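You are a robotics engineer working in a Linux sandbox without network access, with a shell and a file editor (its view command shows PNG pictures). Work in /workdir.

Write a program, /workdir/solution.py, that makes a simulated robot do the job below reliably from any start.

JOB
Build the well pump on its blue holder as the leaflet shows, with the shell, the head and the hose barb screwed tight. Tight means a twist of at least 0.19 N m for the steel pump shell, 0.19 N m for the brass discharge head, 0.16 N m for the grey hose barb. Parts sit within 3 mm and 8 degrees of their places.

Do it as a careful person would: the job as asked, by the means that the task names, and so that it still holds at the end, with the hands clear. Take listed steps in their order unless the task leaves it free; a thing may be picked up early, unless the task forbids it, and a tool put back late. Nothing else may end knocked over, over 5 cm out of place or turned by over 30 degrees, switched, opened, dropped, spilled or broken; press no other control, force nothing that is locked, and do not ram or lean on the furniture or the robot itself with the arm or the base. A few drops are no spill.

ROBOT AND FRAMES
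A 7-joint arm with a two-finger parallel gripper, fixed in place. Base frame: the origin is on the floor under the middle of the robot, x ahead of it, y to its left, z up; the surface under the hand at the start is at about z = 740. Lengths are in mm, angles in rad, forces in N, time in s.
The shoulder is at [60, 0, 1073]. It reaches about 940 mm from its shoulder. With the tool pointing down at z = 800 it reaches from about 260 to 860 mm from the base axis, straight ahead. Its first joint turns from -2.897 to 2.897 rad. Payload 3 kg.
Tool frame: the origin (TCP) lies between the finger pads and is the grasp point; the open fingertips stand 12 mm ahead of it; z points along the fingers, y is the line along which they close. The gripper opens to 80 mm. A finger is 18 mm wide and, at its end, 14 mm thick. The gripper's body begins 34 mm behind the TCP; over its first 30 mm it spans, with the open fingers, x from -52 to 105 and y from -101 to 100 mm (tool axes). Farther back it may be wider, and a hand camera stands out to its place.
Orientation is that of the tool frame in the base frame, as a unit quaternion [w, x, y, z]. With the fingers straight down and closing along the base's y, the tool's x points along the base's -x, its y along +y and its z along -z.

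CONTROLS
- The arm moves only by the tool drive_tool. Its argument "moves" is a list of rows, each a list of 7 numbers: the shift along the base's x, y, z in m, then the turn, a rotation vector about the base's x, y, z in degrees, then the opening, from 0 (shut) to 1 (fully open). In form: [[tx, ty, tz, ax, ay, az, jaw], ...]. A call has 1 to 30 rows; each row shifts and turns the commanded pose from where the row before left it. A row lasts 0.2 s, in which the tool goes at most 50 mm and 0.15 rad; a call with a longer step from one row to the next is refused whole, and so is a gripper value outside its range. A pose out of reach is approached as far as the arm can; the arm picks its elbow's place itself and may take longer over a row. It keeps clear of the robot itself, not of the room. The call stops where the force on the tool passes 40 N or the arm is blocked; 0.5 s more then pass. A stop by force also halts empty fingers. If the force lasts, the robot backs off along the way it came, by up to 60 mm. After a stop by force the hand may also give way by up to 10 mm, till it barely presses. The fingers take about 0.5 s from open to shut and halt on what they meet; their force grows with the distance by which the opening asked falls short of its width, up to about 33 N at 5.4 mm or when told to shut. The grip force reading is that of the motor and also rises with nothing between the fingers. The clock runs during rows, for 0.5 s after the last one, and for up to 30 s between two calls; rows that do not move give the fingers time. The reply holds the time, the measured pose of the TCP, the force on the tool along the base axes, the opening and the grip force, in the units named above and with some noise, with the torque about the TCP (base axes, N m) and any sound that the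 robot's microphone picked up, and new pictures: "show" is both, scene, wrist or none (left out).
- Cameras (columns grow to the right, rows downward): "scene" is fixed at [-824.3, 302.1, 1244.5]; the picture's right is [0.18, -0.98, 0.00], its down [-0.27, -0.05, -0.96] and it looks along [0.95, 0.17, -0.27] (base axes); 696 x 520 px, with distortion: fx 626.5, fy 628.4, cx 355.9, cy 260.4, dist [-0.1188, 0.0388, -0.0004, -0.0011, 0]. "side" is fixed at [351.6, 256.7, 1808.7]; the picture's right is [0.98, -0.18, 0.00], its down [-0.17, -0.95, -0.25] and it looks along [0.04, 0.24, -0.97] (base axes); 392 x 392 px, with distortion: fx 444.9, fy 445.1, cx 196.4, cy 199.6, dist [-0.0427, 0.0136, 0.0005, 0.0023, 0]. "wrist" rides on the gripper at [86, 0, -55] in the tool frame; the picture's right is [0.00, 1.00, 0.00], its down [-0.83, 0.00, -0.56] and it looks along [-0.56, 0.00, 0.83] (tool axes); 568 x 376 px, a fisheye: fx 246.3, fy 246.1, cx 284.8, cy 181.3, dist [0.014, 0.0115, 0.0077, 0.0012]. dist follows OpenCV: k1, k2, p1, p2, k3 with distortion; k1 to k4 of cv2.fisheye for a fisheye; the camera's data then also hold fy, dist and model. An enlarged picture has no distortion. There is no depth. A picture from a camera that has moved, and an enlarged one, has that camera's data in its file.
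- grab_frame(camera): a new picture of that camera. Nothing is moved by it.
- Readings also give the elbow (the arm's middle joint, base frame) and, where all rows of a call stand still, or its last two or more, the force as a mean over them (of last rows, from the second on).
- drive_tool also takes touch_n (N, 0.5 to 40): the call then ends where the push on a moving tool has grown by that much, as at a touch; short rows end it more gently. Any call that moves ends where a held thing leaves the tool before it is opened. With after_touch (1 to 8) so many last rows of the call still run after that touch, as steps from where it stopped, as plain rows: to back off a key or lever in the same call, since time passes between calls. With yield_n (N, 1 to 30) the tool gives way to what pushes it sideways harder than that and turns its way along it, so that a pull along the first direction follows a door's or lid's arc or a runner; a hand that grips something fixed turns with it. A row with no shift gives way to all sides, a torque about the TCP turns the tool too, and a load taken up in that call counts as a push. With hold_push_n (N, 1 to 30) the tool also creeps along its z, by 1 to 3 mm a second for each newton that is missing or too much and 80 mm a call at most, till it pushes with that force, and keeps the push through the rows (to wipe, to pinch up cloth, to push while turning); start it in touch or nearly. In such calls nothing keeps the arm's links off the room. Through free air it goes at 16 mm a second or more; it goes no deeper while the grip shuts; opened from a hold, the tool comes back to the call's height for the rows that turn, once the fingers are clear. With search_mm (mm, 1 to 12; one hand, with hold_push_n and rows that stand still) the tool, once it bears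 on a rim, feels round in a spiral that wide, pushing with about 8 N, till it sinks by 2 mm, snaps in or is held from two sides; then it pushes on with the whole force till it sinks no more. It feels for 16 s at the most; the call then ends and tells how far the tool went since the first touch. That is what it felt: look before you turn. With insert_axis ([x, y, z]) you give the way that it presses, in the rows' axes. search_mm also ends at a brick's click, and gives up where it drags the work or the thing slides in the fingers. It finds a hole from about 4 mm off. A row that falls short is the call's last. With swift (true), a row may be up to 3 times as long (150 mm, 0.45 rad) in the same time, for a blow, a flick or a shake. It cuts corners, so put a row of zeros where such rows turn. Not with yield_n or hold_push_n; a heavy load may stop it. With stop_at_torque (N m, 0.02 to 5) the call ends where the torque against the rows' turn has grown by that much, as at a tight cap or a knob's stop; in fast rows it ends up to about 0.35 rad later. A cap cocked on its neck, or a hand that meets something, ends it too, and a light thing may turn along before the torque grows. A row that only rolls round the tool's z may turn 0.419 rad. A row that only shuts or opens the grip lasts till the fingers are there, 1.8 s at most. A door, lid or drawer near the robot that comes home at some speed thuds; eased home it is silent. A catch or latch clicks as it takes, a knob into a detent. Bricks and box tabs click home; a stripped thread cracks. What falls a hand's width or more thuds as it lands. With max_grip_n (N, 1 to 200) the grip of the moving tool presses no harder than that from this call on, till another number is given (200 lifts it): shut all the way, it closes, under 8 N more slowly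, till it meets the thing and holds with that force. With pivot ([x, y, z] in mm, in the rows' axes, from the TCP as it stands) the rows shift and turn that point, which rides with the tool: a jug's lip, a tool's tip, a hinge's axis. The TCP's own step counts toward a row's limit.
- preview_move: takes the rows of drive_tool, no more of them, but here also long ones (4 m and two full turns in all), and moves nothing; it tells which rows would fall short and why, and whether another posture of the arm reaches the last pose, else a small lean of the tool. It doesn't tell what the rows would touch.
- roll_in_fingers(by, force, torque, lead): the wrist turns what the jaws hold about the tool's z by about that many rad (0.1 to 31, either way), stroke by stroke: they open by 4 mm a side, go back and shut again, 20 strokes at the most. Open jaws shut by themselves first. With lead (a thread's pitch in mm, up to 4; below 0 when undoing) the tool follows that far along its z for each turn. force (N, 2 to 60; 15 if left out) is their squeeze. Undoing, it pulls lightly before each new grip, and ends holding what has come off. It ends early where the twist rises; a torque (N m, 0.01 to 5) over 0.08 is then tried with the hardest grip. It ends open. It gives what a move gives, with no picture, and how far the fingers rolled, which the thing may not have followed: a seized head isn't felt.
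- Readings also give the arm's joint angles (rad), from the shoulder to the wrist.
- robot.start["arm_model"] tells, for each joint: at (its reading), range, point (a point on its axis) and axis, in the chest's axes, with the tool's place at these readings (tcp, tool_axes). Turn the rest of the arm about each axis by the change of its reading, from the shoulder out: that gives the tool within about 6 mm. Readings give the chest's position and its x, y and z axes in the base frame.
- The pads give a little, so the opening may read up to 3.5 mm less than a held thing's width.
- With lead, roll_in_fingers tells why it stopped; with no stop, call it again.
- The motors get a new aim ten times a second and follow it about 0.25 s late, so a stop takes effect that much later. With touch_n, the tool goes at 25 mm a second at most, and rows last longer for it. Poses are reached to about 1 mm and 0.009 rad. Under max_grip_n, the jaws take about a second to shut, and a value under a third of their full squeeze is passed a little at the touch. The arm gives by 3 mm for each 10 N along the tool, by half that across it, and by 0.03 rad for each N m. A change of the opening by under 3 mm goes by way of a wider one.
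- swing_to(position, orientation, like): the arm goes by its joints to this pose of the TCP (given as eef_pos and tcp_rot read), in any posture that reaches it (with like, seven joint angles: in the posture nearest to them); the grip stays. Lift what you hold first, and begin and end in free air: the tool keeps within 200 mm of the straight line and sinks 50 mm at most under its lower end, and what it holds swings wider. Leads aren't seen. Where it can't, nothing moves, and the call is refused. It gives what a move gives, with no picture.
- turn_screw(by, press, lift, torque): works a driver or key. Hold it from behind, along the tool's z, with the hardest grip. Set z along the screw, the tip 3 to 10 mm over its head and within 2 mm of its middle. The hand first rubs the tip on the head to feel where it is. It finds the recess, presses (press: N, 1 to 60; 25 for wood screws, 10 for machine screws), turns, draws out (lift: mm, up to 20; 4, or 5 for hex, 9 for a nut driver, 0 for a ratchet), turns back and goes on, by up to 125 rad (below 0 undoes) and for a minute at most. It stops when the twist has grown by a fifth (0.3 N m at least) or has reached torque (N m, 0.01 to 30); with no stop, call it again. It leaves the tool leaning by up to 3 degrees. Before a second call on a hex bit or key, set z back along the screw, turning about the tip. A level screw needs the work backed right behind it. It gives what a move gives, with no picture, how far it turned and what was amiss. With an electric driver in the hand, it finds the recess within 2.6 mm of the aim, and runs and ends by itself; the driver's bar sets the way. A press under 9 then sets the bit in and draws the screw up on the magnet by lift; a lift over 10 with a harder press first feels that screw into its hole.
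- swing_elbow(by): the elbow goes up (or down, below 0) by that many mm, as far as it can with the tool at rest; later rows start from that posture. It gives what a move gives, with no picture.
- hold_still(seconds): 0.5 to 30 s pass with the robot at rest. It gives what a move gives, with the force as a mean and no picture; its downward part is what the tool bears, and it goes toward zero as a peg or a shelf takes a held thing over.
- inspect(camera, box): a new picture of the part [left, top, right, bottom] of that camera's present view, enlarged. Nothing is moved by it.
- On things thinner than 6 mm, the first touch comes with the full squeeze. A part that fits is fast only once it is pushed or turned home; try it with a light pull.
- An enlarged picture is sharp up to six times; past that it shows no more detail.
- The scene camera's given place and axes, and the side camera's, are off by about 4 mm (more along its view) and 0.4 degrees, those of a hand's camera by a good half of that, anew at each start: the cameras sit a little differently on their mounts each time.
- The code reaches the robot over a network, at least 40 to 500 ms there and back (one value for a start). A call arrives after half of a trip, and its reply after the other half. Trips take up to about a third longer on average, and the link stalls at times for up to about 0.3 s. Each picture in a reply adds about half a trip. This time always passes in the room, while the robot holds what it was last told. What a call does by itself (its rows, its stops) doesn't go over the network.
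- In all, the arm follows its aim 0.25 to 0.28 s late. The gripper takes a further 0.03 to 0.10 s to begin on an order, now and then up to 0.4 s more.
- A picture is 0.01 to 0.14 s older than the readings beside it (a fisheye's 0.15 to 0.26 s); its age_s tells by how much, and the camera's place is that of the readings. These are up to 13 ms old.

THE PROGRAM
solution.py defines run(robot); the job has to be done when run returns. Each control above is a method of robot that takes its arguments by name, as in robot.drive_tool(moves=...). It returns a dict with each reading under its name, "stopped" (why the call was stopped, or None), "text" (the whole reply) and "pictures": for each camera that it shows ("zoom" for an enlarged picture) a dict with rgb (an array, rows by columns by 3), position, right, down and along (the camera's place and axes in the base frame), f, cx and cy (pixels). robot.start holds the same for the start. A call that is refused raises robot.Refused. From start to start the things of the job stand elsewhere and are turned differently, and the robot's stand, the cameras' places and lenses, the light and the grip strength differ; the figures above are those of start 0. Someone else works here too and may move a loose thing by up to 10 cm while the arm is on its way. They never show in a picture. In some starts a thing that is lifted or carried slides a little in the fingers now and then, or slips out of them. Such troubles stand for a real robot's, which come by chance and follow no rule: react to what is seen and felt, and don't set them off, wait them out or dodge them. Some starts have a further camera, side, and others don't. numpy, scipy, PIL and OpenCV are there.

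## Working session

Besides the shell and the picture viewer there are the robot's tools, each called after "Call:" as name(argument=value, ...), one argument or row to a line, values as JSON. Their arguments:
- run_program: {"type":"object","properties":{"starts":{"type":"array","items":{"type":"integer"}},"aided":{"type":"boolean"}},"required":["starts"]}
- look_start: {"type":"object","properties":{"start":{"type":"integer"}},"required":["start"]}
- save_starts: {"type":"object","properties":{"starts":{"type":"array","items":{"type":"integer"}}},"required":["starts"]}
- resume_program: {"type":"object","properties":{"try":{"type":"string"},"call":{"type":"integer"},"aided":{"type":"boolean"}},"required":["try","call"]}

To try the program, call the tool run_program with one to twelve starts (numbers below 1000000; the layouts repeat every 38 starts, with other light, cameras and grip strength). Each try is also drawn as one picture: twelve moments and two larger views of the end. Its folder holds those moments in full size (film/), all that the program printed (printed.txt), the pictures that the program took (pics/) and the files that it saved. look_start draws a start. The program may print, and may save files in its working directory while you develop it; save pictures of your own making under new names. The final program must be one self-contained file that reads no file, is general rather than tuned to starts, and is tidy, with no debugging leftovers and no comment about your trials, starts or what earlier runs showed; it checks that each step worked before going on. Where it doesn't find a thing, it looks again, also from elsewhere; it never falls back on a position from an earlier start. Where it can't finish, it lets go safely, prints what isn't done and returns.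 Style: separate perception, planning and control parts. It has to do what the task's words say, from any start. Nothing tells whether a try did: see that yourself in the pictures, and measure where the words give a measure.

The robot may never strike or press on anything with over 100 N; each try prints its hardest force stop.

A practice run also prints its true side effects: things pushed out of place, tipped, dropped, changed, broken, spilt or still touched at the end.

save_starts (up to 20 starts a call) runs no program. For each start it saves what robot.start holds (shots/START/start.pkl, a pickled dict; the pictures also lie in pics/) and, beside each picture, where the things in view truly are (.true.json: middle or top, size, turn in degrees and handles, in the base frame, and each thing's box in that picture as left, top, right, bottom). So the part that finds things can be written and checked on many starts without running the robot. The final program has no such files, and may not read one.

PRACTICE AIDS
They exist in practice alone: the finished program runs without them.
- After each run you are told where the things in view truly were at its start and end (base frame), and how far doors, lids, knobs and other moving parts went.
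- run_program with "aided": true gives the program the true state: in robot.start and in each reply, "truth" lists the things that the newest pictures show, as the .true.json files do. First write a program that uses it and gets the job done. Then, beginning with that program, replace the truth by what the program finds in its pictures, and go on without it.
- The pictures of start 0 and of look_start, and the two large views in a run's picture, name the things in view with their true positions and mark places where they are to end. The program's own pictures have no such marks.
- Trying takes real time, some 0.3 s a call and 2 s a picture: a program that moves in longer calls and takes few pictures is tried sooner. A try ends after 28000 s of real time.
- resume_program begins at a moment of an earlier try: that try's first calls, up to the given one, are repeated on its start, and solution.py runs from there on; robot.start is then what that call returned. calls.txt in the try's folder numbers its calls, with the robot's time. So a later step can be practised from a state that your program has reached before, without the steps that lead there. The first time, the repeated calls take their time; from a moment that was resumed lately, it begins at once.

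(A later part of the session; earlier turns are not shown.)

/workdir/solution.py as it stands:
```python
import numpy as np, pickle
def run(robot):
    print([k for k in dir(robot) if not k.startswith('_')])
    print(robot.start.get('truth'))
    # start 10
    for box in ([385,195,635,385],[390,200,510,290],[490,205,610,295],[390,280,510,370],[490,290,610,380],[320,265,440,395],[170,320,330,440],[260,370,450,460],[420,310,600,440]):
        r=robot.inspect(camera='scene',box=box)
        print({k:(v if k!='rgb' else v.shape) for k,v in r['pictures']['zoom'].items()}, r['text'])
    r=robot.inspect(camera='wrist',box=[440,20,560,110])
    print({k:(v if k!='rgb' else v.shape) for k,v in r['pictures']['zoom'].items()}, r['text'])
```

Call:
save_starts(
  starts=[20,21,22,23,24,25,26,27,28,29,30,31,32,33,34,35,36,37],
)

```text
shots/20: start.pkl, pics/000_scene.true.json, pics/000_wrist.true.json, pics/000_side.true.json
shots/21: start.pkl, pics/000_scene.true.json, pics/000_wrist.true.json, pics/000_side.true.json
shots/22: start.pkl, pics/000_scene.true.json, pics/000_wrist.true.json, pics/000_side.true.json
shots/23: start.pkl, pics/000_scene.true.json, pics/000_wrist.true.json, pics/000_side.true.json
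shots/24: start.pkl, pics/000_scene.true.json, pics/000_wrist.true.json, pics/000_side.true.json
shots/25: start.pkl, pics/000_scene.true.json, pics/000_wrist.true.json, pics/000_side.true.json
shots/26: start.pkl, pics/000_scene.true.json, pics/000_wrist.true.json, pics/000_side.true.json
shots/27: start.pkl, pics/000_scene.true.json, pics/000_wrist.true.json, pics/000_side.true.json
shots/28: start.pkl, pics/000_scene.true.json, pics/000_wrist.true.json, pics/000_side.true.json
shots/29: start.pkl, pics/000_scene.true.json, pics/000_wrist.true.json, pics/000_side.true.json
shots/30: start.pkl, pics/000_scene.true.json, pics/000_wrist.true.json, pics/000_side.true.json
shots/31: start.pkl, pics/000_scene.true.json, pics/000_wrist.true.json, pics/000_side.true.json
shots/32: start.pkl, pics/000_scene.true.json, pics/000_wrist.true.json, pics/000_side.true.json
shots/33: start.pkl, pics/000_scene.true.json, pics/000_wrist.true.json, pics/000_side.true.json
shots/34: start.pkl, pics/000_scene.true.json, pics/000_wrist.true.json, pics/000_side.true.json
shots/35: start.pkl, pics/000_scene.true.json, pics/000_wrist.true.json, pics/000_side.true.json
shots/36: start.pkl, pics/000_scene.true.json, pics/000_wrist.true.json, pics/000_side.true.json
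shots/37: start.pkl, pics/000_scene.true.json, pics/000_wrist.true.json, pics/000_side.true.json
```

```bash
cd /workdir; ls -R runs/002_start10; head -c 1500 runs/002_start10/printed.txt; cat runs/002_start10/calls.txt
```

```text
runs/002_start10:
calls.txt
film
film.png
pics
printed.txt
solution.py

runs/002_start10/film:
00_0s.png
01_0s.png
02_0s.png
03_0s.png
04_0s.png
05_0s.png
06_1s.png
07_1s.png
08_1s.png
09_1s.png
10_1s.png
11_1s.png

runs/002_start10/pics:
000_scene.json
000_scene.png
000_side.json
000_side.png
000_wrist.json
000_wrist.png
001_zoom.json
001_zoom.png
002_zoom.json
002_zoom.png
003_zoom.json
003_zoom.png
004_zoom.json
004_zoom.png
005_zoom.json
005_zoom.png
006_zoom.json
006_zoom.png
007_zoom.json
007_zoom.png
008_zoom.json
008_zoom.png
009_zoom.json
009_zoom.png
010_zoom.json
010_zoom.png
['Refused', 'start']
[{'name': 'intake screen', 'centre': [564.0, 541.0, 751.0], 'size': [53.0, 53.0, 22.0], 'yaw': -106.0, 'tilt': 0, 'foot_top_z': [740.0, 762.0]}, {'name': 'cream impeller', 'centre': [142.0, 591.0, 750.0], 'size': [36.0, 36.0, 20.0], 'yaw': 176.0, 'tilt': 0, 'foot_top_z': [740.0, 760.0]}, {'name': 'black diffuser', 'centre': [62.0, 346.0, 752.0], 'size': [47.0, 47.0, 24.0], 'yaw': 171.0, 'tilt': 0, 'foot_top_z': [740.0, 764.0]}, {'name': 'cream impeller', 'centre': [475.0, 516.0, 750.0], 'size': [36.0, 36.0, 20.0], 'yaw': 20.0, 'tilt': 0, 'foot_top_z': [740.0, 760.0]}, {'name': 'black diffuser', 'centre': [134.0, 318.0, 752.0], 'size': [47.0, 47.0, 24.0], 'yaw': 179.0, 'tilt': 0, 'foot_top_z': [740.0, 764.0]}, {'name': 'cream impeller', 'centre': [72.0, 427.0, 750.0], 'size': [36.0, 36.0, 20.0], 'yaw': -60.0, 'tilt': 0, 'foot_top_z': [740.0, 760.0]}, {'name': 'black diffuser', 'centre': [75.0, 527.0, 752.0], 'size': [47.0, 47.0, 24.0], 'yaw':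 45.0, 'tilt': 0, 'foot_top_z': [740.0, 764.0]}, {'name': 'cream impeller', 'centre': [203.0, 561.0, 750.0], 'size': [36.0, 36.0, 20.0], 'yaw': 72.0, 'tilt': 0, 'foot_top_z': [740.0, 760.0]}, {'name': 'black diffuser', 'centre': [217.0, 442.0, 752.0], 'size': [47.0, 47.0, 24.0], 'yaw': -87.0, 'tilt': 0, 'foot_top_z': [740.0, 764.0]}, {'name': 'green top bearing', 'centre': [434.0, 443.0, 750.0], 'size': [47.0, 47.0, 20.0], 'yaw': -3.0, 'tilt': 0, 'foot_top_z': [740.0, 760.0]}, {'name': 'orange check poppet', 'centre': 1 0.1 s inspect
2 0.2 s inspect
3 0.3 s inspect
4 0.4 s inspect
5 0.5 s inspect
6 0.6 s inspect
7 0.7 s inspect
8 0.8 s inspect
9 0.9 s inspect
10 1.0 s inspect
```

```bash
cd /workdir; mkdir -p tools; cat > tools/mont.py <<'E'
import sys
from PIL import Image, ImageDraw
def mont(files,out,n,scale=1.0,label=True):
    ims=[Image.open(f).convert('RGB') for f in files]
    w=int(max(i.size[0] for i in ims)*scale);h=int(max(i.size[1] for i in ims)*scale)
    M=Image.new('RGB',(w*n,h*((len(ims)+n-1)//n)))
    for i,im in enumerate(ims):
        im=im.resize((int(im.size[0]*scale),int(im.size[1]*scale)),Image.LANCZOS)
        if label: ImageDraw.Draw(im).text((3,3),'/'.join(files[i].split('/')[-3:]),fill=(255,255,0))
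        M.paste(im,((i%n)*w,(i//n)*h))
    M.save(out)
if __name__=='__main__':
    mont(sys.argv[4:],sys.argv[1],int(sys.argv[2]),float(sys.argv[3]))
E
python3 tools/mont.py /tmp/a.png 2 1.3 runs/002_start10/pics/00[2-5]_zoom.png; python3 tools/mont.py /tmp/b.png 2 1.2 runs/002_start10/pics/00[6-9]_zoom.png
```

```text
(no output)
```

View /tmp/a.png

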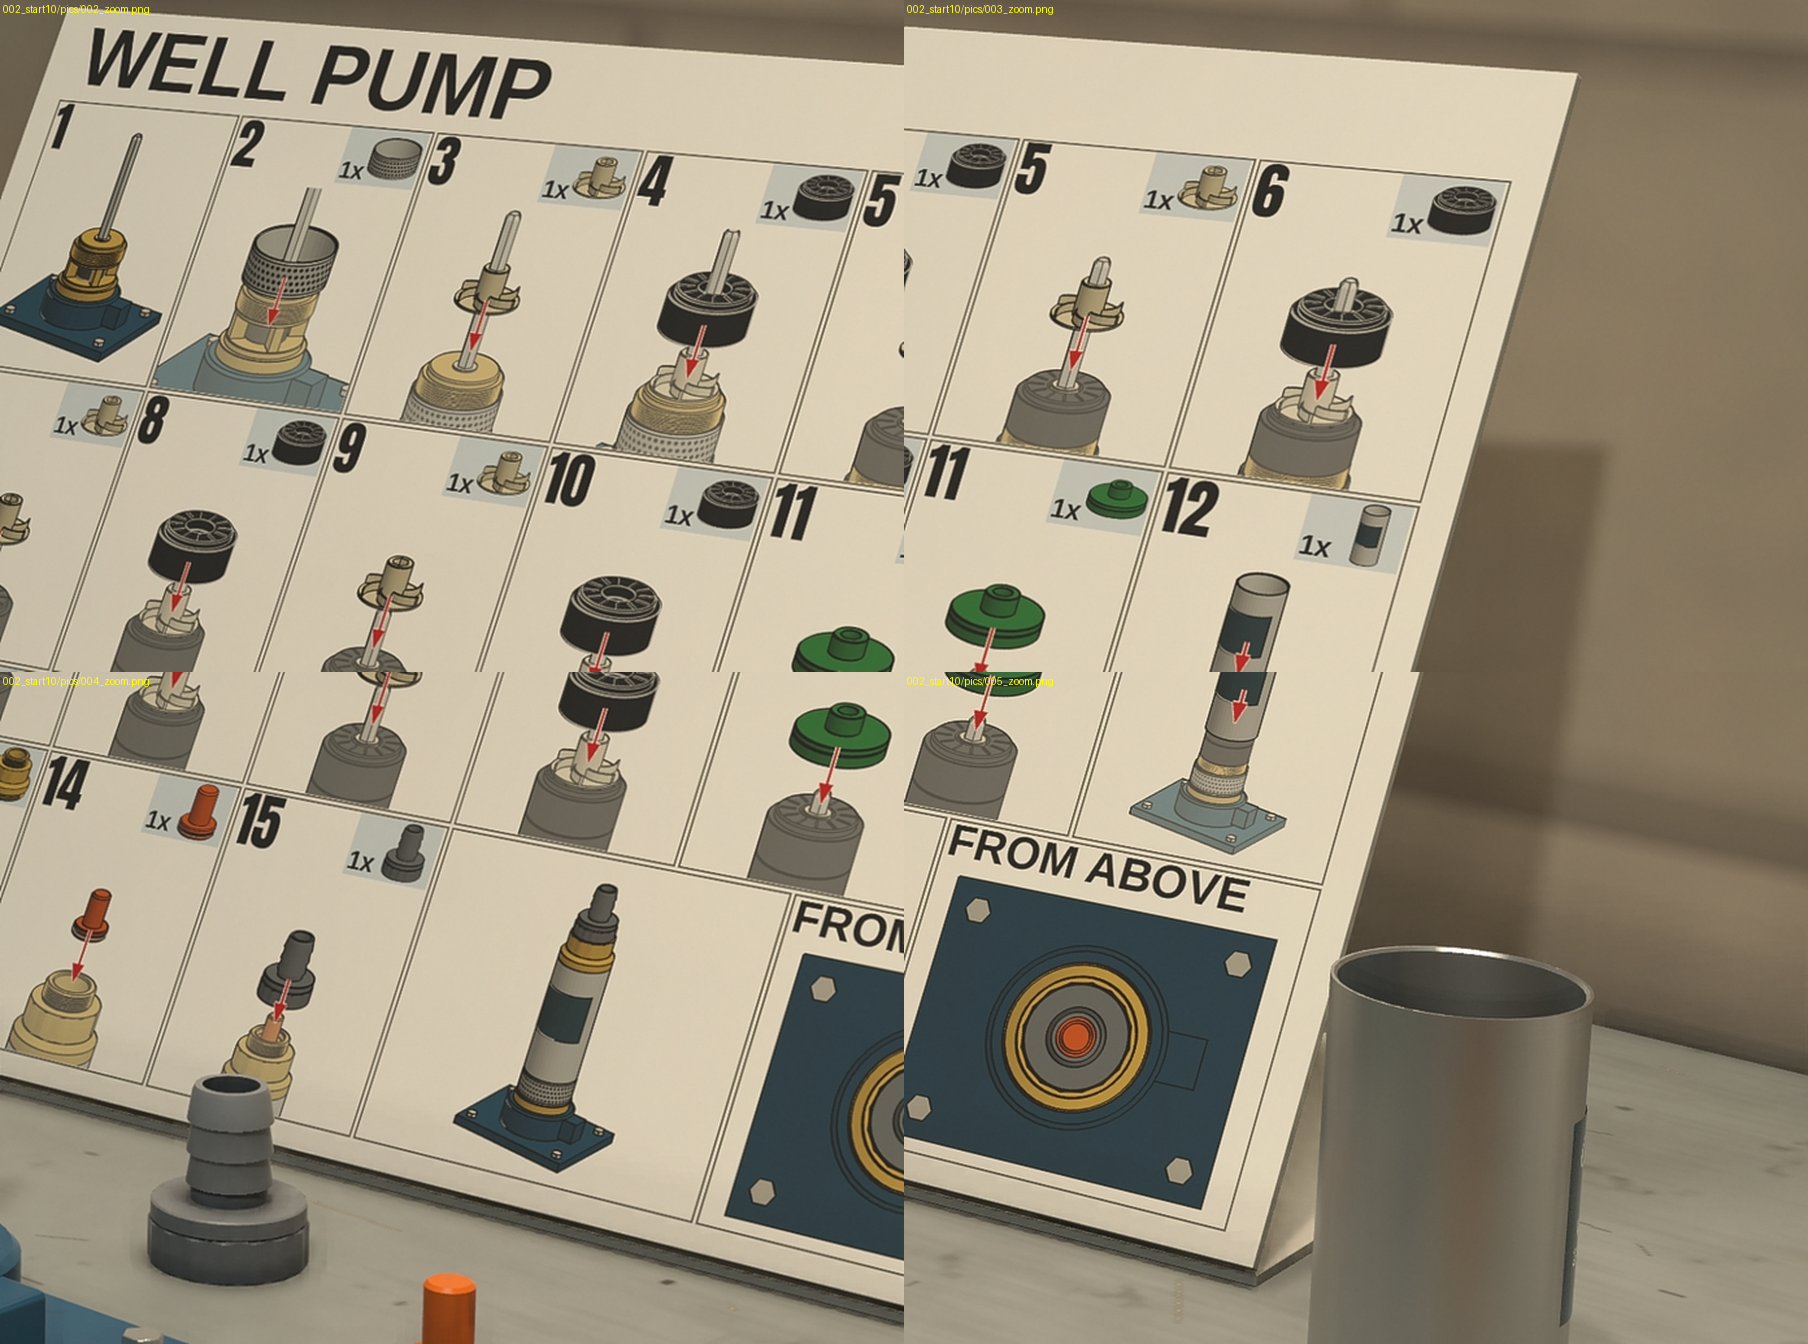

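View /tmp/b.png

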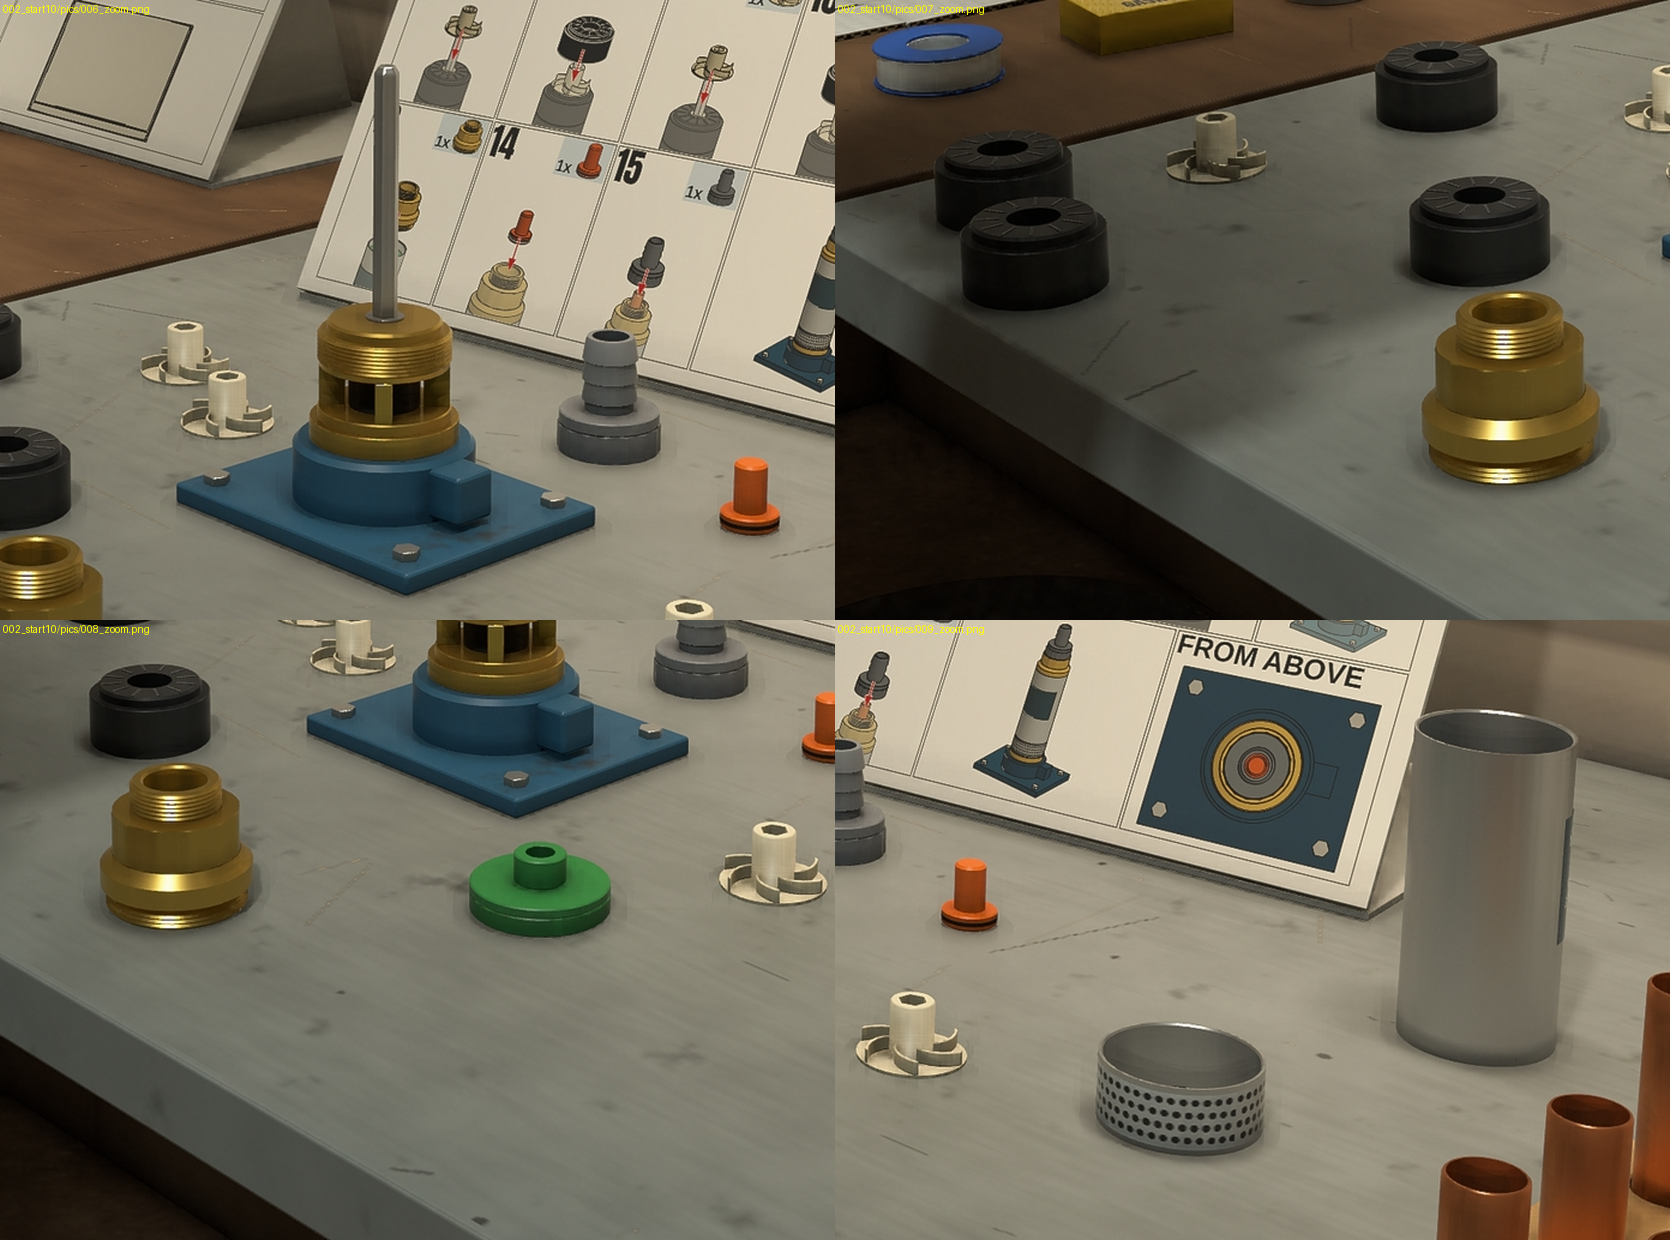

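```bash
cd /workdir; python3 - <<'E'
import json,pickle,numpy as np,glob
names={}
for s in range(38):
    d=pickle.load(open(f'shots/{s}/start.pkl','rb'))
    T={}
    cnt={}
    for cam in d['pictures']:
        t=json.load(open(f'shots/{s}/pics/000_{cam}.true.json'))
        cnt[cam]=len(t['things'])
        for x in t['things']:
            T[(x['name'],tuple(x['centre']))]=x
            names.setdefault(x['name'],set()).add((tuple(x['size']),tuple(x['foot_top_z']),x['tilt']))
    P=np.array([k[1] for k in T if 'tape' not in k[0] and any(w in k[0] for w in ['intake','impeller','diffuser','bearing','poppet','shell','discharge','barb'])])
    r=np.hypot(P[:,0],P[:,1]); D=np.linalg.norm(P[:,None,:2]-P[None,:,:2],axis=2)+np.eye(len(P))*1e9
    a=np.degrees(np.arctan2(P[:,1],P[:,0]))
    print(s,len(P),cnt,P.mean(0).round(),'r',r.min().round(),r.max().round(),'az',a.min().round(),a.max().round(),'mind',D.min().round(),d['eef_pos'])
for n,v in names.items(): print(n,v)
E
```

```text
0 14 {'scene': 15, 'wrist': 15, 'side': 15} [367. 567. 756.] r 539.0 878.0 az 35.0 78.0 mind 69.0 [55.7, 412.7, 1174.6]
1 14 {'scene': 15, 'wrist': 15, 'side': 15} [611. 370. 756.] r 556.0 945.0 az 9.0 52.0 mind 78.0 [157.5, 350.3, 1128.8]
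2 14 {'scene': 15, 'wrist': 15, 'side': 15} [225. 510. 756.] r 382.0 883.0 az 37.0 93.0 mind 66.0 [157.8, 498.0, 1094.6]
3 14 {'scene': 14, 'wrist': 14, 'side': 14} [ 205. -512.  756.] r 347.0 775.0 az -88.0 -45.0 mind 77.0 [250.5, -380.0, 1191.9]
4 14 {'scene': 14, 'wrist': 14, 'side': 14} [222. 619. 756.] r 530.0 837.0 az 51.0 91.0 mind 76.0 [305.3, 331.9, 1184.9]
5 14 {'scene': 14, 'wrist': 14, 'side': 14} [563. 163. 756.] r 356.0 850.0 az -8.0 40.0 mind 76.0 [369.1, -120.0, 1170.7]
6 14 {'scene': 14, 'wrist': 14, 'side': 14} [519. 346. 756.] r 424.0 849.0 az 13.0 56.0 mind 72.0 [259.4, 410.0, 1155.6]
7 14 {'scene': 14, 'wrist': 14, 'side': 14} [230. 642. 756.] r 470.0 896.0 az 43.0 90.0 mind 74.0 [-9.9, 399.6, 1191.8]
8 14 {'scene': 14, 'wrist': 14, 'side': 14} [585.  76. 756.] r 360.0 871.0 az -11.0 32.0 mind 76.0 [496.7, -179.6, 1163.1]
9 14 {'scene': 14, 'wrist': 14, 'side': 14} [390. 485. 756.] r 443.0 933.0 az 33.0 82.0 mind 69.0 [289.0, 444.9, 1173.1]
10 14 {'scene': 14, 'wrist': 14, 'side': 14} [290. 501. 756.] r 345.0 898.0 az 44.0 82.0 mind 68.0 [401.8, 83.9, 1117.1]
11 14 {'scene': 14, 'wrist': 14, 'side': 14} [201. 629. 756.] r 471.0 907.0 az 51.0 99.0 mind 89.0 [-85.5, 477.7, 1178.0]
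12 14 {'scene': 16, 'wrist': 16, 'side': 16} [430. 263. 756.] r 327.0 757.0 az 7.0 61.0 mind 70.0 [299.7, 432.6, 1107.0]
13 14 {'scene': 14, 'wrist': 14, 'side': 14} [208. 536. 756.] r 393.0 823.0 az 44.0 90.0 mind 72.0 [-87.7, 497.2, 1184.9]
14 14 {'scene': 15, 'wrist': 15, 'side': 15} [286. 508. 756.] r 402.0 804.0 az 37.0 87.0 mind 89.0 [382.7, 396.0, 1115.9]
15 14 {'scene': 14, 'wrist': 14, 'side': 14} [688. 173. 756.] r 482.0 942.0 az -4.0 35.0 mind 72.0 [389.2, 26.0, 1141.0]
16 14 {'scene': 16, 'wrist': 16, 'side': 16} [223. 624. 756.] r 494.0 858.0 az 48.0 92.0 mind 70.0 [415.0, 335.9, 1123.4]
17 14 {'scene': 14, 'wrist': 14, 'side': 14} [518. 221. 756.] r 350.0 826.0 az -3.0 56.0 mind 99.0 [477.6, 84.6, 1133.6]
18 14 {'scene': 14, 'wrist': 14, 'side': 14} [304. 482. 756.] r 306.0 844.0 az 33.0 85.0 mind 69.0 [153.8, 370.9, 1176.6]
19 14 {'scene': 14, 'wrist': 14, 'side': 14} [212. 572. 756.] r 450.0 865.0 az 50.0 92.0 mind 66.0 [449.2, 198.3, 1162.9]
20 14 {'scene': 16, 'wrist': 16, 'side': 16} [ 470. -190.  756.] r 307.0 717.0 az -59.0 10.0 mind 75.0 [500.8, 127.2, 1161.3]
21 14 {'scene': 15, 'wrist': 15, 'side': 15} [382. 613. 756.] r 554.0 916.0 az 40.0 78.0 mind 71.0 [207.2, 429.4, 1104.6]
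22 14 {'scene': 16, 'wrist': 16, 'side': 16} [580. 280. 756.] r 435.0 942.0 az -3.0 54.0 mind 76.0 [252.4, 499.8, 1169.2]
23 14 {'scene': 14, 'wrist': 14, 'side': 14} [337. 535. 756.] r 406.0 882.0 az 36.0 80.0 mind 70.0 [383.5, 196.5, 1148.5]
24 14 {'scene': 14, 'wrist': 14, 'side': 14} [ 524. -180.  756.] r 370.0 830.0 az -56.0 16.0 mind 84.0 [285.5, -315.5, 1120.3]
25 14 {'scene': 14, 'wrist': 14, 'side': 14} [281. 539. 756.] r 376.0 825.0 az 42.0 89.0 mind 74.0 [291.1, 389.2, 1165.8]
26 14 {'scene': 14, 'wrist': 14, 'side': 14} [170. 540. 756.] r 365.0 750.0 az 36.0 100.0 mind 79.0 [41.8, 458.5, 1155.9]
27 14 {'scene': 14, 'wrist': 14, 'side': 14} [353. 569. 756.] r 523.0 917.0 az 35.0 80.0 mind 64.0 [265.1, 406.2, 1141.7]
28 14 {'scene': 14, 'wrist': 14, 'side': 14} [352. 518. 756.] r 360.0 820.0 az 28.0 77.0 mind 74.0 [253.7, 418.2, 1150.4]
29 14 {'scene': 14, 'wrist': 14, 'side': 14} [294. 570. 756.] r 409.0 870.0 az 41.0 83.0 mind 72.0 [180.6, 442.6, 1127.5]
30 14 {'scene': 14, 'wrist': 14, 'side': 14} [291. 449. 756.] r 339.0 746.0 az 30.0 81.0 mind 88.0 [276.1, 398.1, 1155.1]
31 14 {'scene': 14, 'wrist': 14, 'side': 14} [273. 598. 756.] r 479.0 881.0 az 40.0 88.0 mind 72.0 [22.6, 489.7, 1186.6]
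32 14 {'scene': 14, 'wrist': 14, 'side': 14} [ 515. -159.  756.] r 324.0 843.0 az -38.0 9.0 mind 72.0 [260.0, -391.5, 1163.2]
33 14 {'scene': 15, 'wrist': 15, 'side': 15} [248. 487. 756.] r 381.0 773.0 az 33.0 91.0 mind 78.0 [0.6, 432.5, 1172.5]
34 14 {'scene': 16, 'wrist': 16, 'side': 16} [512. 199. 756.] r 357.0 830.0 az -2.0 42.0 mind 76.0 [327.1, 417.8, 1159.6]
35 14 {'scene': 14, 'wrist': 14, 'side': 14} [220. 607. 756.] r 469.0 928.0 az 42.0 92.0 mind 65.0 [83.4, 374.8, 1165.4]
36 14 {'scene': 14, 'wrist': 14, 'side': 14} [303. 642. 756.] r 565.0 914.0 az 41.0 87.0 mind 71.0 [164.5, 365.4, 1133.3]
37 14 {'scene': 14, 'wrist': 14, 'side': 14} [268. 474. 756.] r 376.0 772.0 az 29.0 86.0 mind 65.0 [503.9, 214.8, 1152.9]
intake screen {((53.0, 53.0, 22.0), (740.0, 762.0), 0)}
cream impeller {((36.0, 36.0, 20.0), (740.0, 760.0), 0)}
black diffuser {((47.0, 47.0, 24.0), (740.0, 764.0), 0)}
green top bearing {((47.0, 47.0, 20.0), (740.0, 760.0), 0)}
orange check poppet {((21.0, 21.0, 24.0), (740.0, 764.0), 0)}
steel pump shell {((53.0, 53.0, 108.0), (740.0, 848.0), 0)}
brass discharge head {((51.0, 51.0, 44.0), (740.0, 784.0), 0)}
grey hose barb {((39.0, 39.0, 45.0), (740.0, 785.0), 0)}
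blue tape reel {((50.0, 50.0, 16.0), (740.0, 756.0), 0)}
well pump leaflet {((420.0, 193.0, 265.0), (740.0, 1005.0), 0)}
yellow gasket carton {((62.0, 42.0, 18.0), (740.0, 758.0), 0)}
green lubricant tin {((44.0, 44.0, 17.0), (740.0, 757.0), 0)}
short copper riser {((22.0, 22.0, 55.0), (745.0, 800.0), 0)}
```

View /workdir/runs/002_start10/film.png

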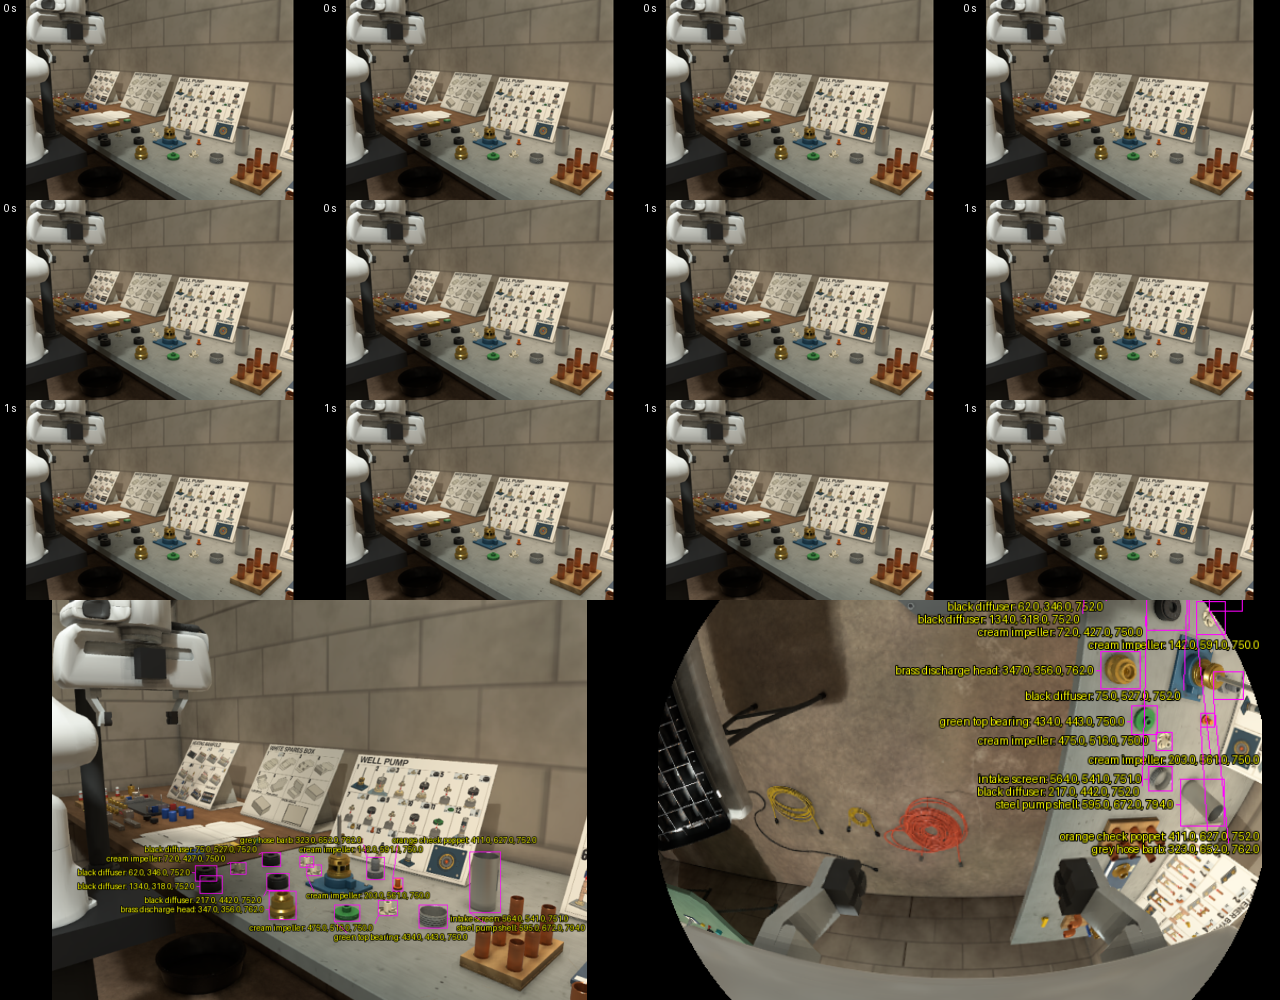

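```bash
cd /workdir; cat > tools/truth.py <<'E'
import json,pickle,numpy as np
KINDS=['screen','impeller','diffuser','bearing','poppet','shell','head','barb']
def kind(name):
    for k in KINDS:
        if name.endswith(k): return k
def load(s):
    d=pickle.load(open(f'/workdir/shots/{s}/start.pkl','rb'))
    T={}
    for cam in d['pictures']:
        for x in json.load(open(f'/workdir/shots/{s}/pics/000_{cam}.true.json'))['things']:
            T[(x['name'],tuple(x['centre']))]=x
    return d,list(T.values())
E
python3 - <<'E'
import sys; sys.path.insert(0,'tools')
from truth import *
for s in range(38):
    d,T=load(s)
    L=sorted([(round(np.hypot(x['centre'][0]-60,x['centre'][1])),kind(x['name'])) for x in T if kind(x['name'])])
    print(s,L[0],L[-4:],[ (x['name'],x['centre'],x['yaw']) for x in T if 'leaf' in x['name']])
E
python3 - <<'E'
from PIL import Image
M=Image.new('RGB',(392*5,392*4))
for i in range(20):
    M.paste(Image.open(f'/workdir/shots/{i+12}/pics/000_side.png'),((i%5)*392,(i//5)*392))
M.save('/tmp/a.png')
E
```

```text
0 (513, 'diffuser') [(753, 'diffuser'), (760, 'head'), (794, 'shell'), (839, 'barb')] []
1 (505, 'barb') [(780, 'diffuser'), (807, 'diffuser'), (839, 'poppet'), (887, 'screen')] []
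2 (360, 'impeller') [(665, 'screen'), (673, 'impeller'), (697, 'impeller'), (852, 'shell')] [('well pump leaflet', [220.0, 823.0, 873.0], -1.0)]
3 (310, 'impeller') [(688, 'bearing'), (714, 'shell'), (747, 'poppet'), (758, 'barb')] []
4 (503, 'impeller') [(751, 'impeller'), (789, 'impeller'), (790, 'poppet'), (814, 'barb')] []
5 (306, 'impeller') [(645, 'diffuser'), (665, 'poppet'), (685, 'bearing'), (790, 'screen')] []
6 (382, 'impeller') [(710, 'impeller'), (739, 'diffuser'), (756, 'diffuser'), (793, 'head')] []
7 (467, 'impeller') [(773, 'impeller'), (782, 'diffuser'), (818, 'head'), (870, 'impeller')] []
8 (304, 'diffuser') [(664, 'shell'), (698, 'bearing'), (709, 'diffuser'), (811, 'head')] []
9 (419, 'diffuser') [(695, 'diffuser'), (743, 'impeller'), (765, 'head'), (891, 'shell')] []
10 (326, 'diffuser') [(703, 'barb'), (719, 'poppet'), (739, 'screen'), (859, 'shell')] []
11 (459, 'impeller') [(791, 'head'), (800, 'impeller'), (803, 'bearing'), (876, 'shell')] []
12 (289, 'impeller') [(595, 'shell'), (651, 'diffuser'), (660, 'impeller'), (700, 'barb')] []
13 (380, 'diffuser') [(674, 'impeller'), (687, 'diffuser'), (744, 'impeller'), (791, 'screen')] []
14 (379, 'impeller') [(691, 'impeller'), (695, 'diffuser'), (721, 'bearing'), (771, 'shell')] []
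15 (431, 'diffuser') [(794, 'barb'), (795, 'impeller'), (837, 'impeller'), (882, 'bearing')] []
16 (473, 'screen') [(784, 'impeller'), (808, 'poppet'), (810, 'bearing'), (849, 'diffuser')] []
17 (307, 'diffuser') [(651, 'shell'), (660, 'impeller'), (716, 'poppet'), (766, 'screen')] []
18 (294, 'diffuser') [(639, 'diffuser'), (655, 'impeller'), (672, 'shell'), (802, 'bearing')] []
19 (457, 'diffuser') [(723, 'impeller'), (745, 'barb'), (788, 'poppet'), (838, 'shell')] []
20 (249, 'impeller') [(575, 'diffuser'), (602, 'diffuser'), (616, 'head'), (673, 'barb')] []
21 (517, 'diffuser') [(796, 'impeller'), (821, 'impeller'), (849, 'poppet'), (880, 'head')] []
22 (391, 'impeller') [(709, 'diffuser'), (730, 'bearing'), (756, 'diffuser'), (884, 'shell')] []
23 (395, 'diffuser') [(716, 'barb'), (743, 'shell'), (765, 'head'), (845, 'poppet')] []
24 (312, 'impeller') [(596, 'head'), (618, 'shell'), (724, 'barb'), (782, 'screen')] []
25 (359, 'diffuser') [(720, 'head'), (747, 'barb'), (766, 'diffuser'), (792, 'shell')] []
26 (362, 'screen') [(651, 'shell'), (665, 'impeller'), (724, 'head'), (731, 'impeller')] []
27 (498, 'impeller') [(764, 'screen'), (771, 'diffuser'), (803, 'bearing'), (880, 'head')] []
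28 (342, 'impeller') [(700, 'barb'), (719, 'impeller'), (734, 'bearing'), (788, 'shell')] []
29 (406, 'impeller') [(736, 'impeller'), (767, 'diffuser'), (773, 'impeller'), (838, 'shell')] []
30 (335, 'diffuser') [(646, 'impeller'), (649, 'bearing'), (675, 'poppet'), (717, 'screen')] []
31 (479, 'diffuser') [(744, 'diffuser'), (772, 'barb'), (813, 'bearing'), (850, 'shell')] []
32 (264, 'impeller') [(590, 'shell'), (640, 'poppet'), (665, 'screen'), (793, 'head')] []
33 (350, 'bearing') [(631, 'diffuser'), (638, 'barb'), (641, 'shell'), (737, 'poppet')] []
34 (300, 'impeller') [(681, 'impeller'), (706, 'impeller'), (711, 'shell'), (772, 'poppet')] []
35 (455, 'impeller') [(760, 'impeller'), (775, 'bearing'), (822, 'barb'), (898, 'shell')] []
36 (545, 'screen') [(772, 'impeller'), (792, 'impeller'), (864, 'diffuser'), (879, 'shell')] []
37 (357, 'diffuser') [(644, 'shell'), (669, 'poppet'), (688, 'screen'), (730, 'head')] []
```

View /tmp/a.png

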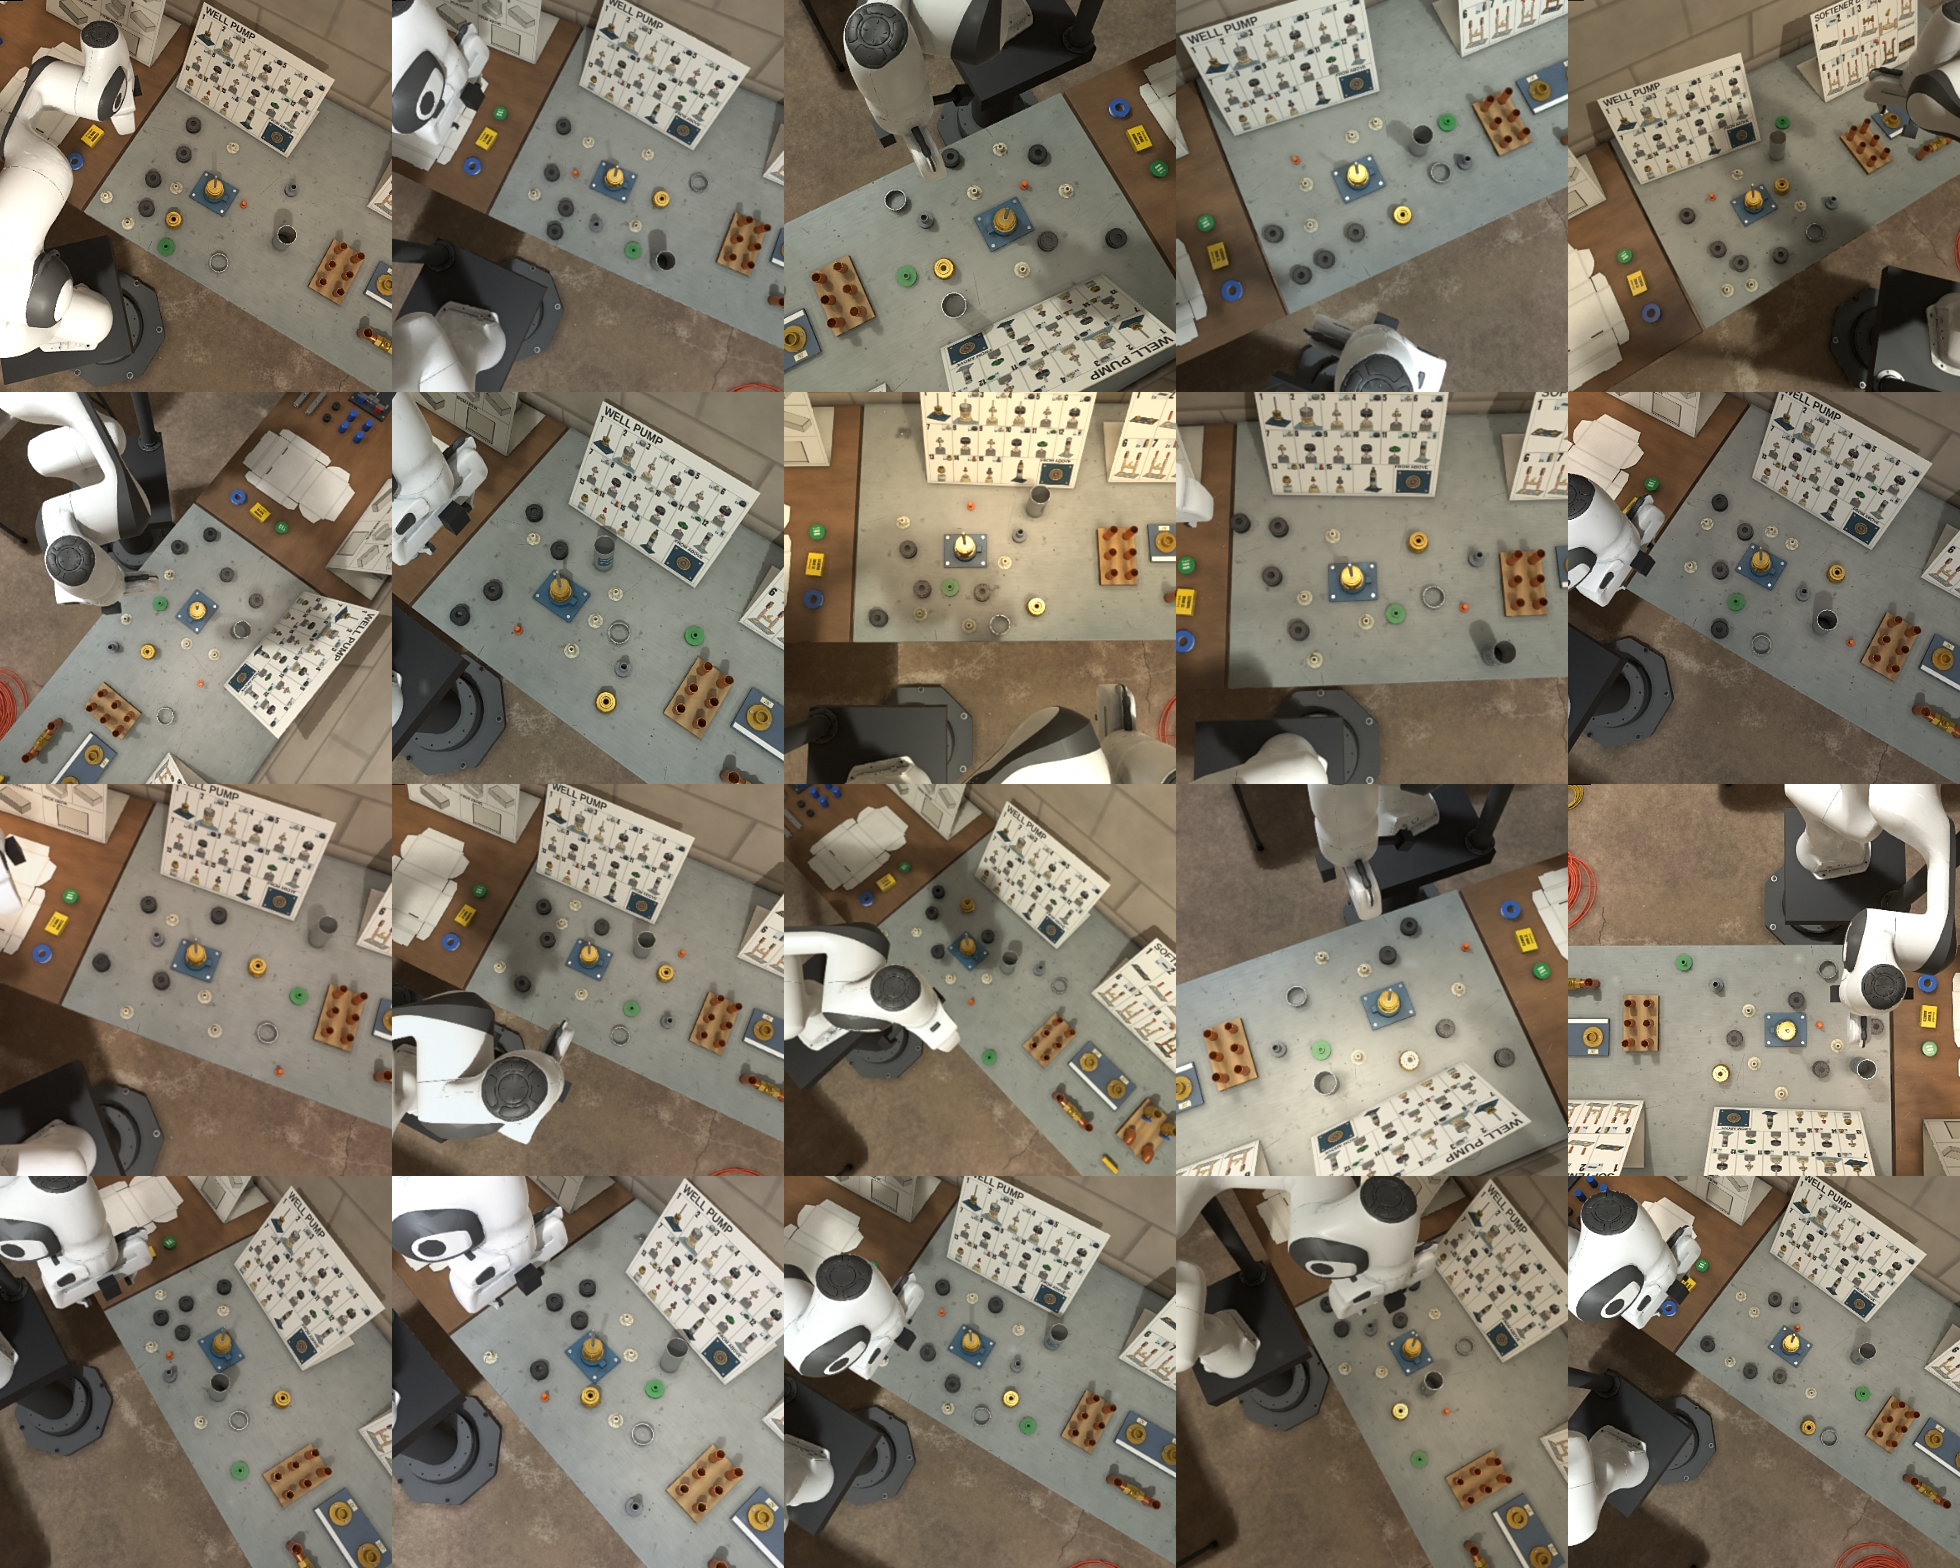

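```bash
cd /workdir; cat > tools/cam.py <<'E'
import numpy as np, cv2, json
from PIL import Image
class Cam:
    def __init__(s,p):
        s.p=np.array(p['position'],float); R=np.array([p['right'],p['down'],p['along']],float)
        u,_,vt=np.linalg.svd(R); s.R=u@vt
        s.f=np.array([p['f'],p.get('fy',p['f'])]); s.c=np.array([p['cx'],p['cy']]); s.model=p.get('model'); s.d=np.array(p.get('dist',[]),float); s.rgb=p.get('rgb')
    def proj(s,P):
        q=(np.asarray(P,float)-s.p)@s.R.T
        if s.model=='fisheye':
            r=np.hypot(q[...,0],q[...,1])+1e-9; t=np.arctan2(r,q[...,2]); k=s.d
            td=t*(1+k[0]*t**2+k[1]*t**4+k[2]*t**6+k[3]*t**8); xy=q[...,:2]*(td/r)[...,None]
        else:
            xy=q[...,:2]/q[...,2:]
            if s.model=='radial':
                x,y=xy[...,0],xy[...,1]; r2=x*x+y*y; k1,k2,p1,p2,k3=s.d; g=1+k1*r2+k2*r2**2+k3*r2**3
                xy=np.stack([x*g+2*p1*x*y+p2*(r2+2*x*x),y*g+p1*(r2+2*y*y)+2*p2*x*y],-1)
        return xy*s.f+s.c
    def ray(s,uv):
        uv=np.asarray(uv,float).reshape(-1,1,2); K=np.array([[s.f[0],0,s.c[0]],[0,s.f[1],s.c[1]],[0,0,1]])
        if s.model=='fisheye': xy=cv2.fisheye.undistortPoints(uv,K,s.d)
        else: xy=cv2.undistortPoints(uv,K,s.d if s.model else None)
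        v=np.c_[xy[:,0],np.ones(len(xy))]@s.R
        return v/np.linalg.norm(v,axis=1,keepdims=True)
    def onz(s,uv,z):
        v=s.ray(uv); return s.p+v*((z-s.p[2])/v[:,2:])
def loadcam(f):
    f=f.rsplit('.',1)[0]; p=json.load(open(f+'.json')); p['rgb']=np.array(Image.open(f+'.png').convert('RGB')); return Cam(p)
def ortho(cam,c,half,z=740,res=1.0,yaw=0):
    g=np.arange(-half,half,res); X,Y=np.meshgrid(g,-g)
    cs,sn=np.cos(yaw),np.sin(yaw)
    P=np.stack([c[0]+cs*X-sn*Y,c[1]+sn*X+cs*Y,np.full_like(X,z)],-1); uv=cam.proj(P).astype(np.float32)
    return cv2.remap(cam.rgb,uv[...,0],uv[...,1],cv2.INTER_LINEAR)
E
python3 - <<'E'
import sys; sys.path.insert(0,'tools')
from cam import *
c=loadcam('runs/002_start10/pics/006_zoom.png')
# plate corners (top) in montage px /1.2
for uv in [(177,487),(407,579),(595,511)]:
    print(c.onz(np.array(uv)/1.2,748))
for uv in [(177,501),(407,594),(595,525)]:
    print(c.onz(np.array(uv)/1.2,740))
E
```

```text
[[249.15742952 496.8947006  748.        ]]
[[369.26368643 496.49673434 748.        ]]
[[370.08046149 591.10973601 748.        ]]
[[243.84270304 501.33792114 740.        ]]
[[364.72564696 501.10035755 740.        ]]
[[365.49511991 596.5378399  740.        ]]
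```

```bash
cd /workdir; mkdir -p exp; cat > exp/lib0.py <<'E'
import numpy as np, cv2, pickle, time
from scipy.spatial.transform import Rotation as Rot
def qR(q): return Rot.from_quat([q[1],q[2],q[3],q[0]]).as_matrix()
DOWN=np.diag([-1.,1,-1])
def Rz(a): return Rot.from_rotvec([0,0,a]).as_matrix()
def Ry(a): return Rot.from_rotvec([0,a,0]).as_matrix()
def pose(yaw,tilt=0):
    "yaw: heading of tool -x; tilt>0: fingers lean toward heading (camera side sinks)"
    return Rz(np.radians(yaw))@Ry(-np.radians(tilt))@DOWN
class Arm:
    def __init__(s,robot):
        s.r=robot; s.last=robot.start; s.jaw=min(1,s.last['opening']/80); s.truth=robot.start.get('truth')
    @property
    def p(s): return np.array(s.last['eef_pos'],float)
    @property
    def R(s): return qR(s.last['tcp_rot'])
    def drive(s,rows,**k):
        s.last=s.r.drive_tool(moves=[[float(x) for x in r] for r in rows],**k); return s.last
    def go(s,p,R=None,jaw=None,step=40,astep=0.13,pause=1,**k):
        if jaw is not None: s.jaw=jaw
        R=s.R if R is None else R
        d=np.array(p,float)-s.p; rv=Rot.from_matrix(R@s.R.T).as_rotvec()
        n=int(max(1,np.ceil(np.linalg.norm(d)/step),np.ceil(np.linalg.norm(rv)/astep)))
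        rows=[[*(d/n/1000),*np.degrees(rv/n),s.jaw]]*n+[[0]*6+[s.jaw]]*pause
        for i in range(0,len(rows),30):
            s.drive(rows[i:i+30],**k)
            if s.last['stopped']: break
        s.say(p,R)
        return s.last
    def say(s,p=None,R=None):
        l=s.last
        e='' if p is None else f"err {np.round(s.p-p,1)} {np.round(np.degrees(Rot.from_matrix(s.R@R.T).as_rotvec()),2)}"
        print(f"t{l['t']} p{l['eef_pos']} {e} F{l['ft_force']} T{l['torque']} op{l['opening']} ff{l['finger_force']} q{l['joint angles']} stop:{l['stopped']}")
    def zoom(s,cam,P,half):
        c=Cam(s.r.grab_frame(camera=cam)['pictures'][cam]); u,v=c.proj(P)
        return s.r.inspect(camera=cam,box=[int(u-half),int(v-half),int(u+half),int(v+half)])
E
sed -n '3,100p' tools/cam.py | sed '/^def loadcam/,$d' >> exp/lib0.py
cat exp/lib0.py - > solution.py <<'E'
def run(robot):
    a=Arm(robot); H=np.array([307,547.])
    t0=time.time()
    a.go([*H,1000],pose(60)); print(a.last['text'])
    a.go([*H,1000],pose(60))
    a.go([*H,1000],pose(60))
    print(time.time()-t0)
    r=robot.inspect(camera='wrist',box=[234,100,334,200]); print(r['text'], list(r))
    a.zoom('wrist',[*H,920],32)
    a.zoom('wrist',[*H,800],50)
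    a.zoom('scene',a.p+[0,0,50],80)
    print(time.time()-t0)
    for yaw in (-43,47,137):
        a.go([*H,960],pose(yaw))
        a.go([*H,960],pose(yaw))
        a.zoom('scene',a.p+[0,0,50],80)
        a.zoom('wrist',[*H,920],32)
        a.zoom('wrist',[*H,800],60)
    a.go([*H,960],jaw=0,pause=4)
    a.zoom('scene',a.p+[0,0,10],30)
    a.go([*H,960],pose(47))
    a.zoom('scene',a.p+[0,0,10],30)
    a.zoom('wrist',a.p,50)
    print(robot.preview_move(moves=[[0.3,0.2,-0.2,0,0,0,1]])['text'])
    print(time.time()-t0)
E
```

```text
(no output)
```

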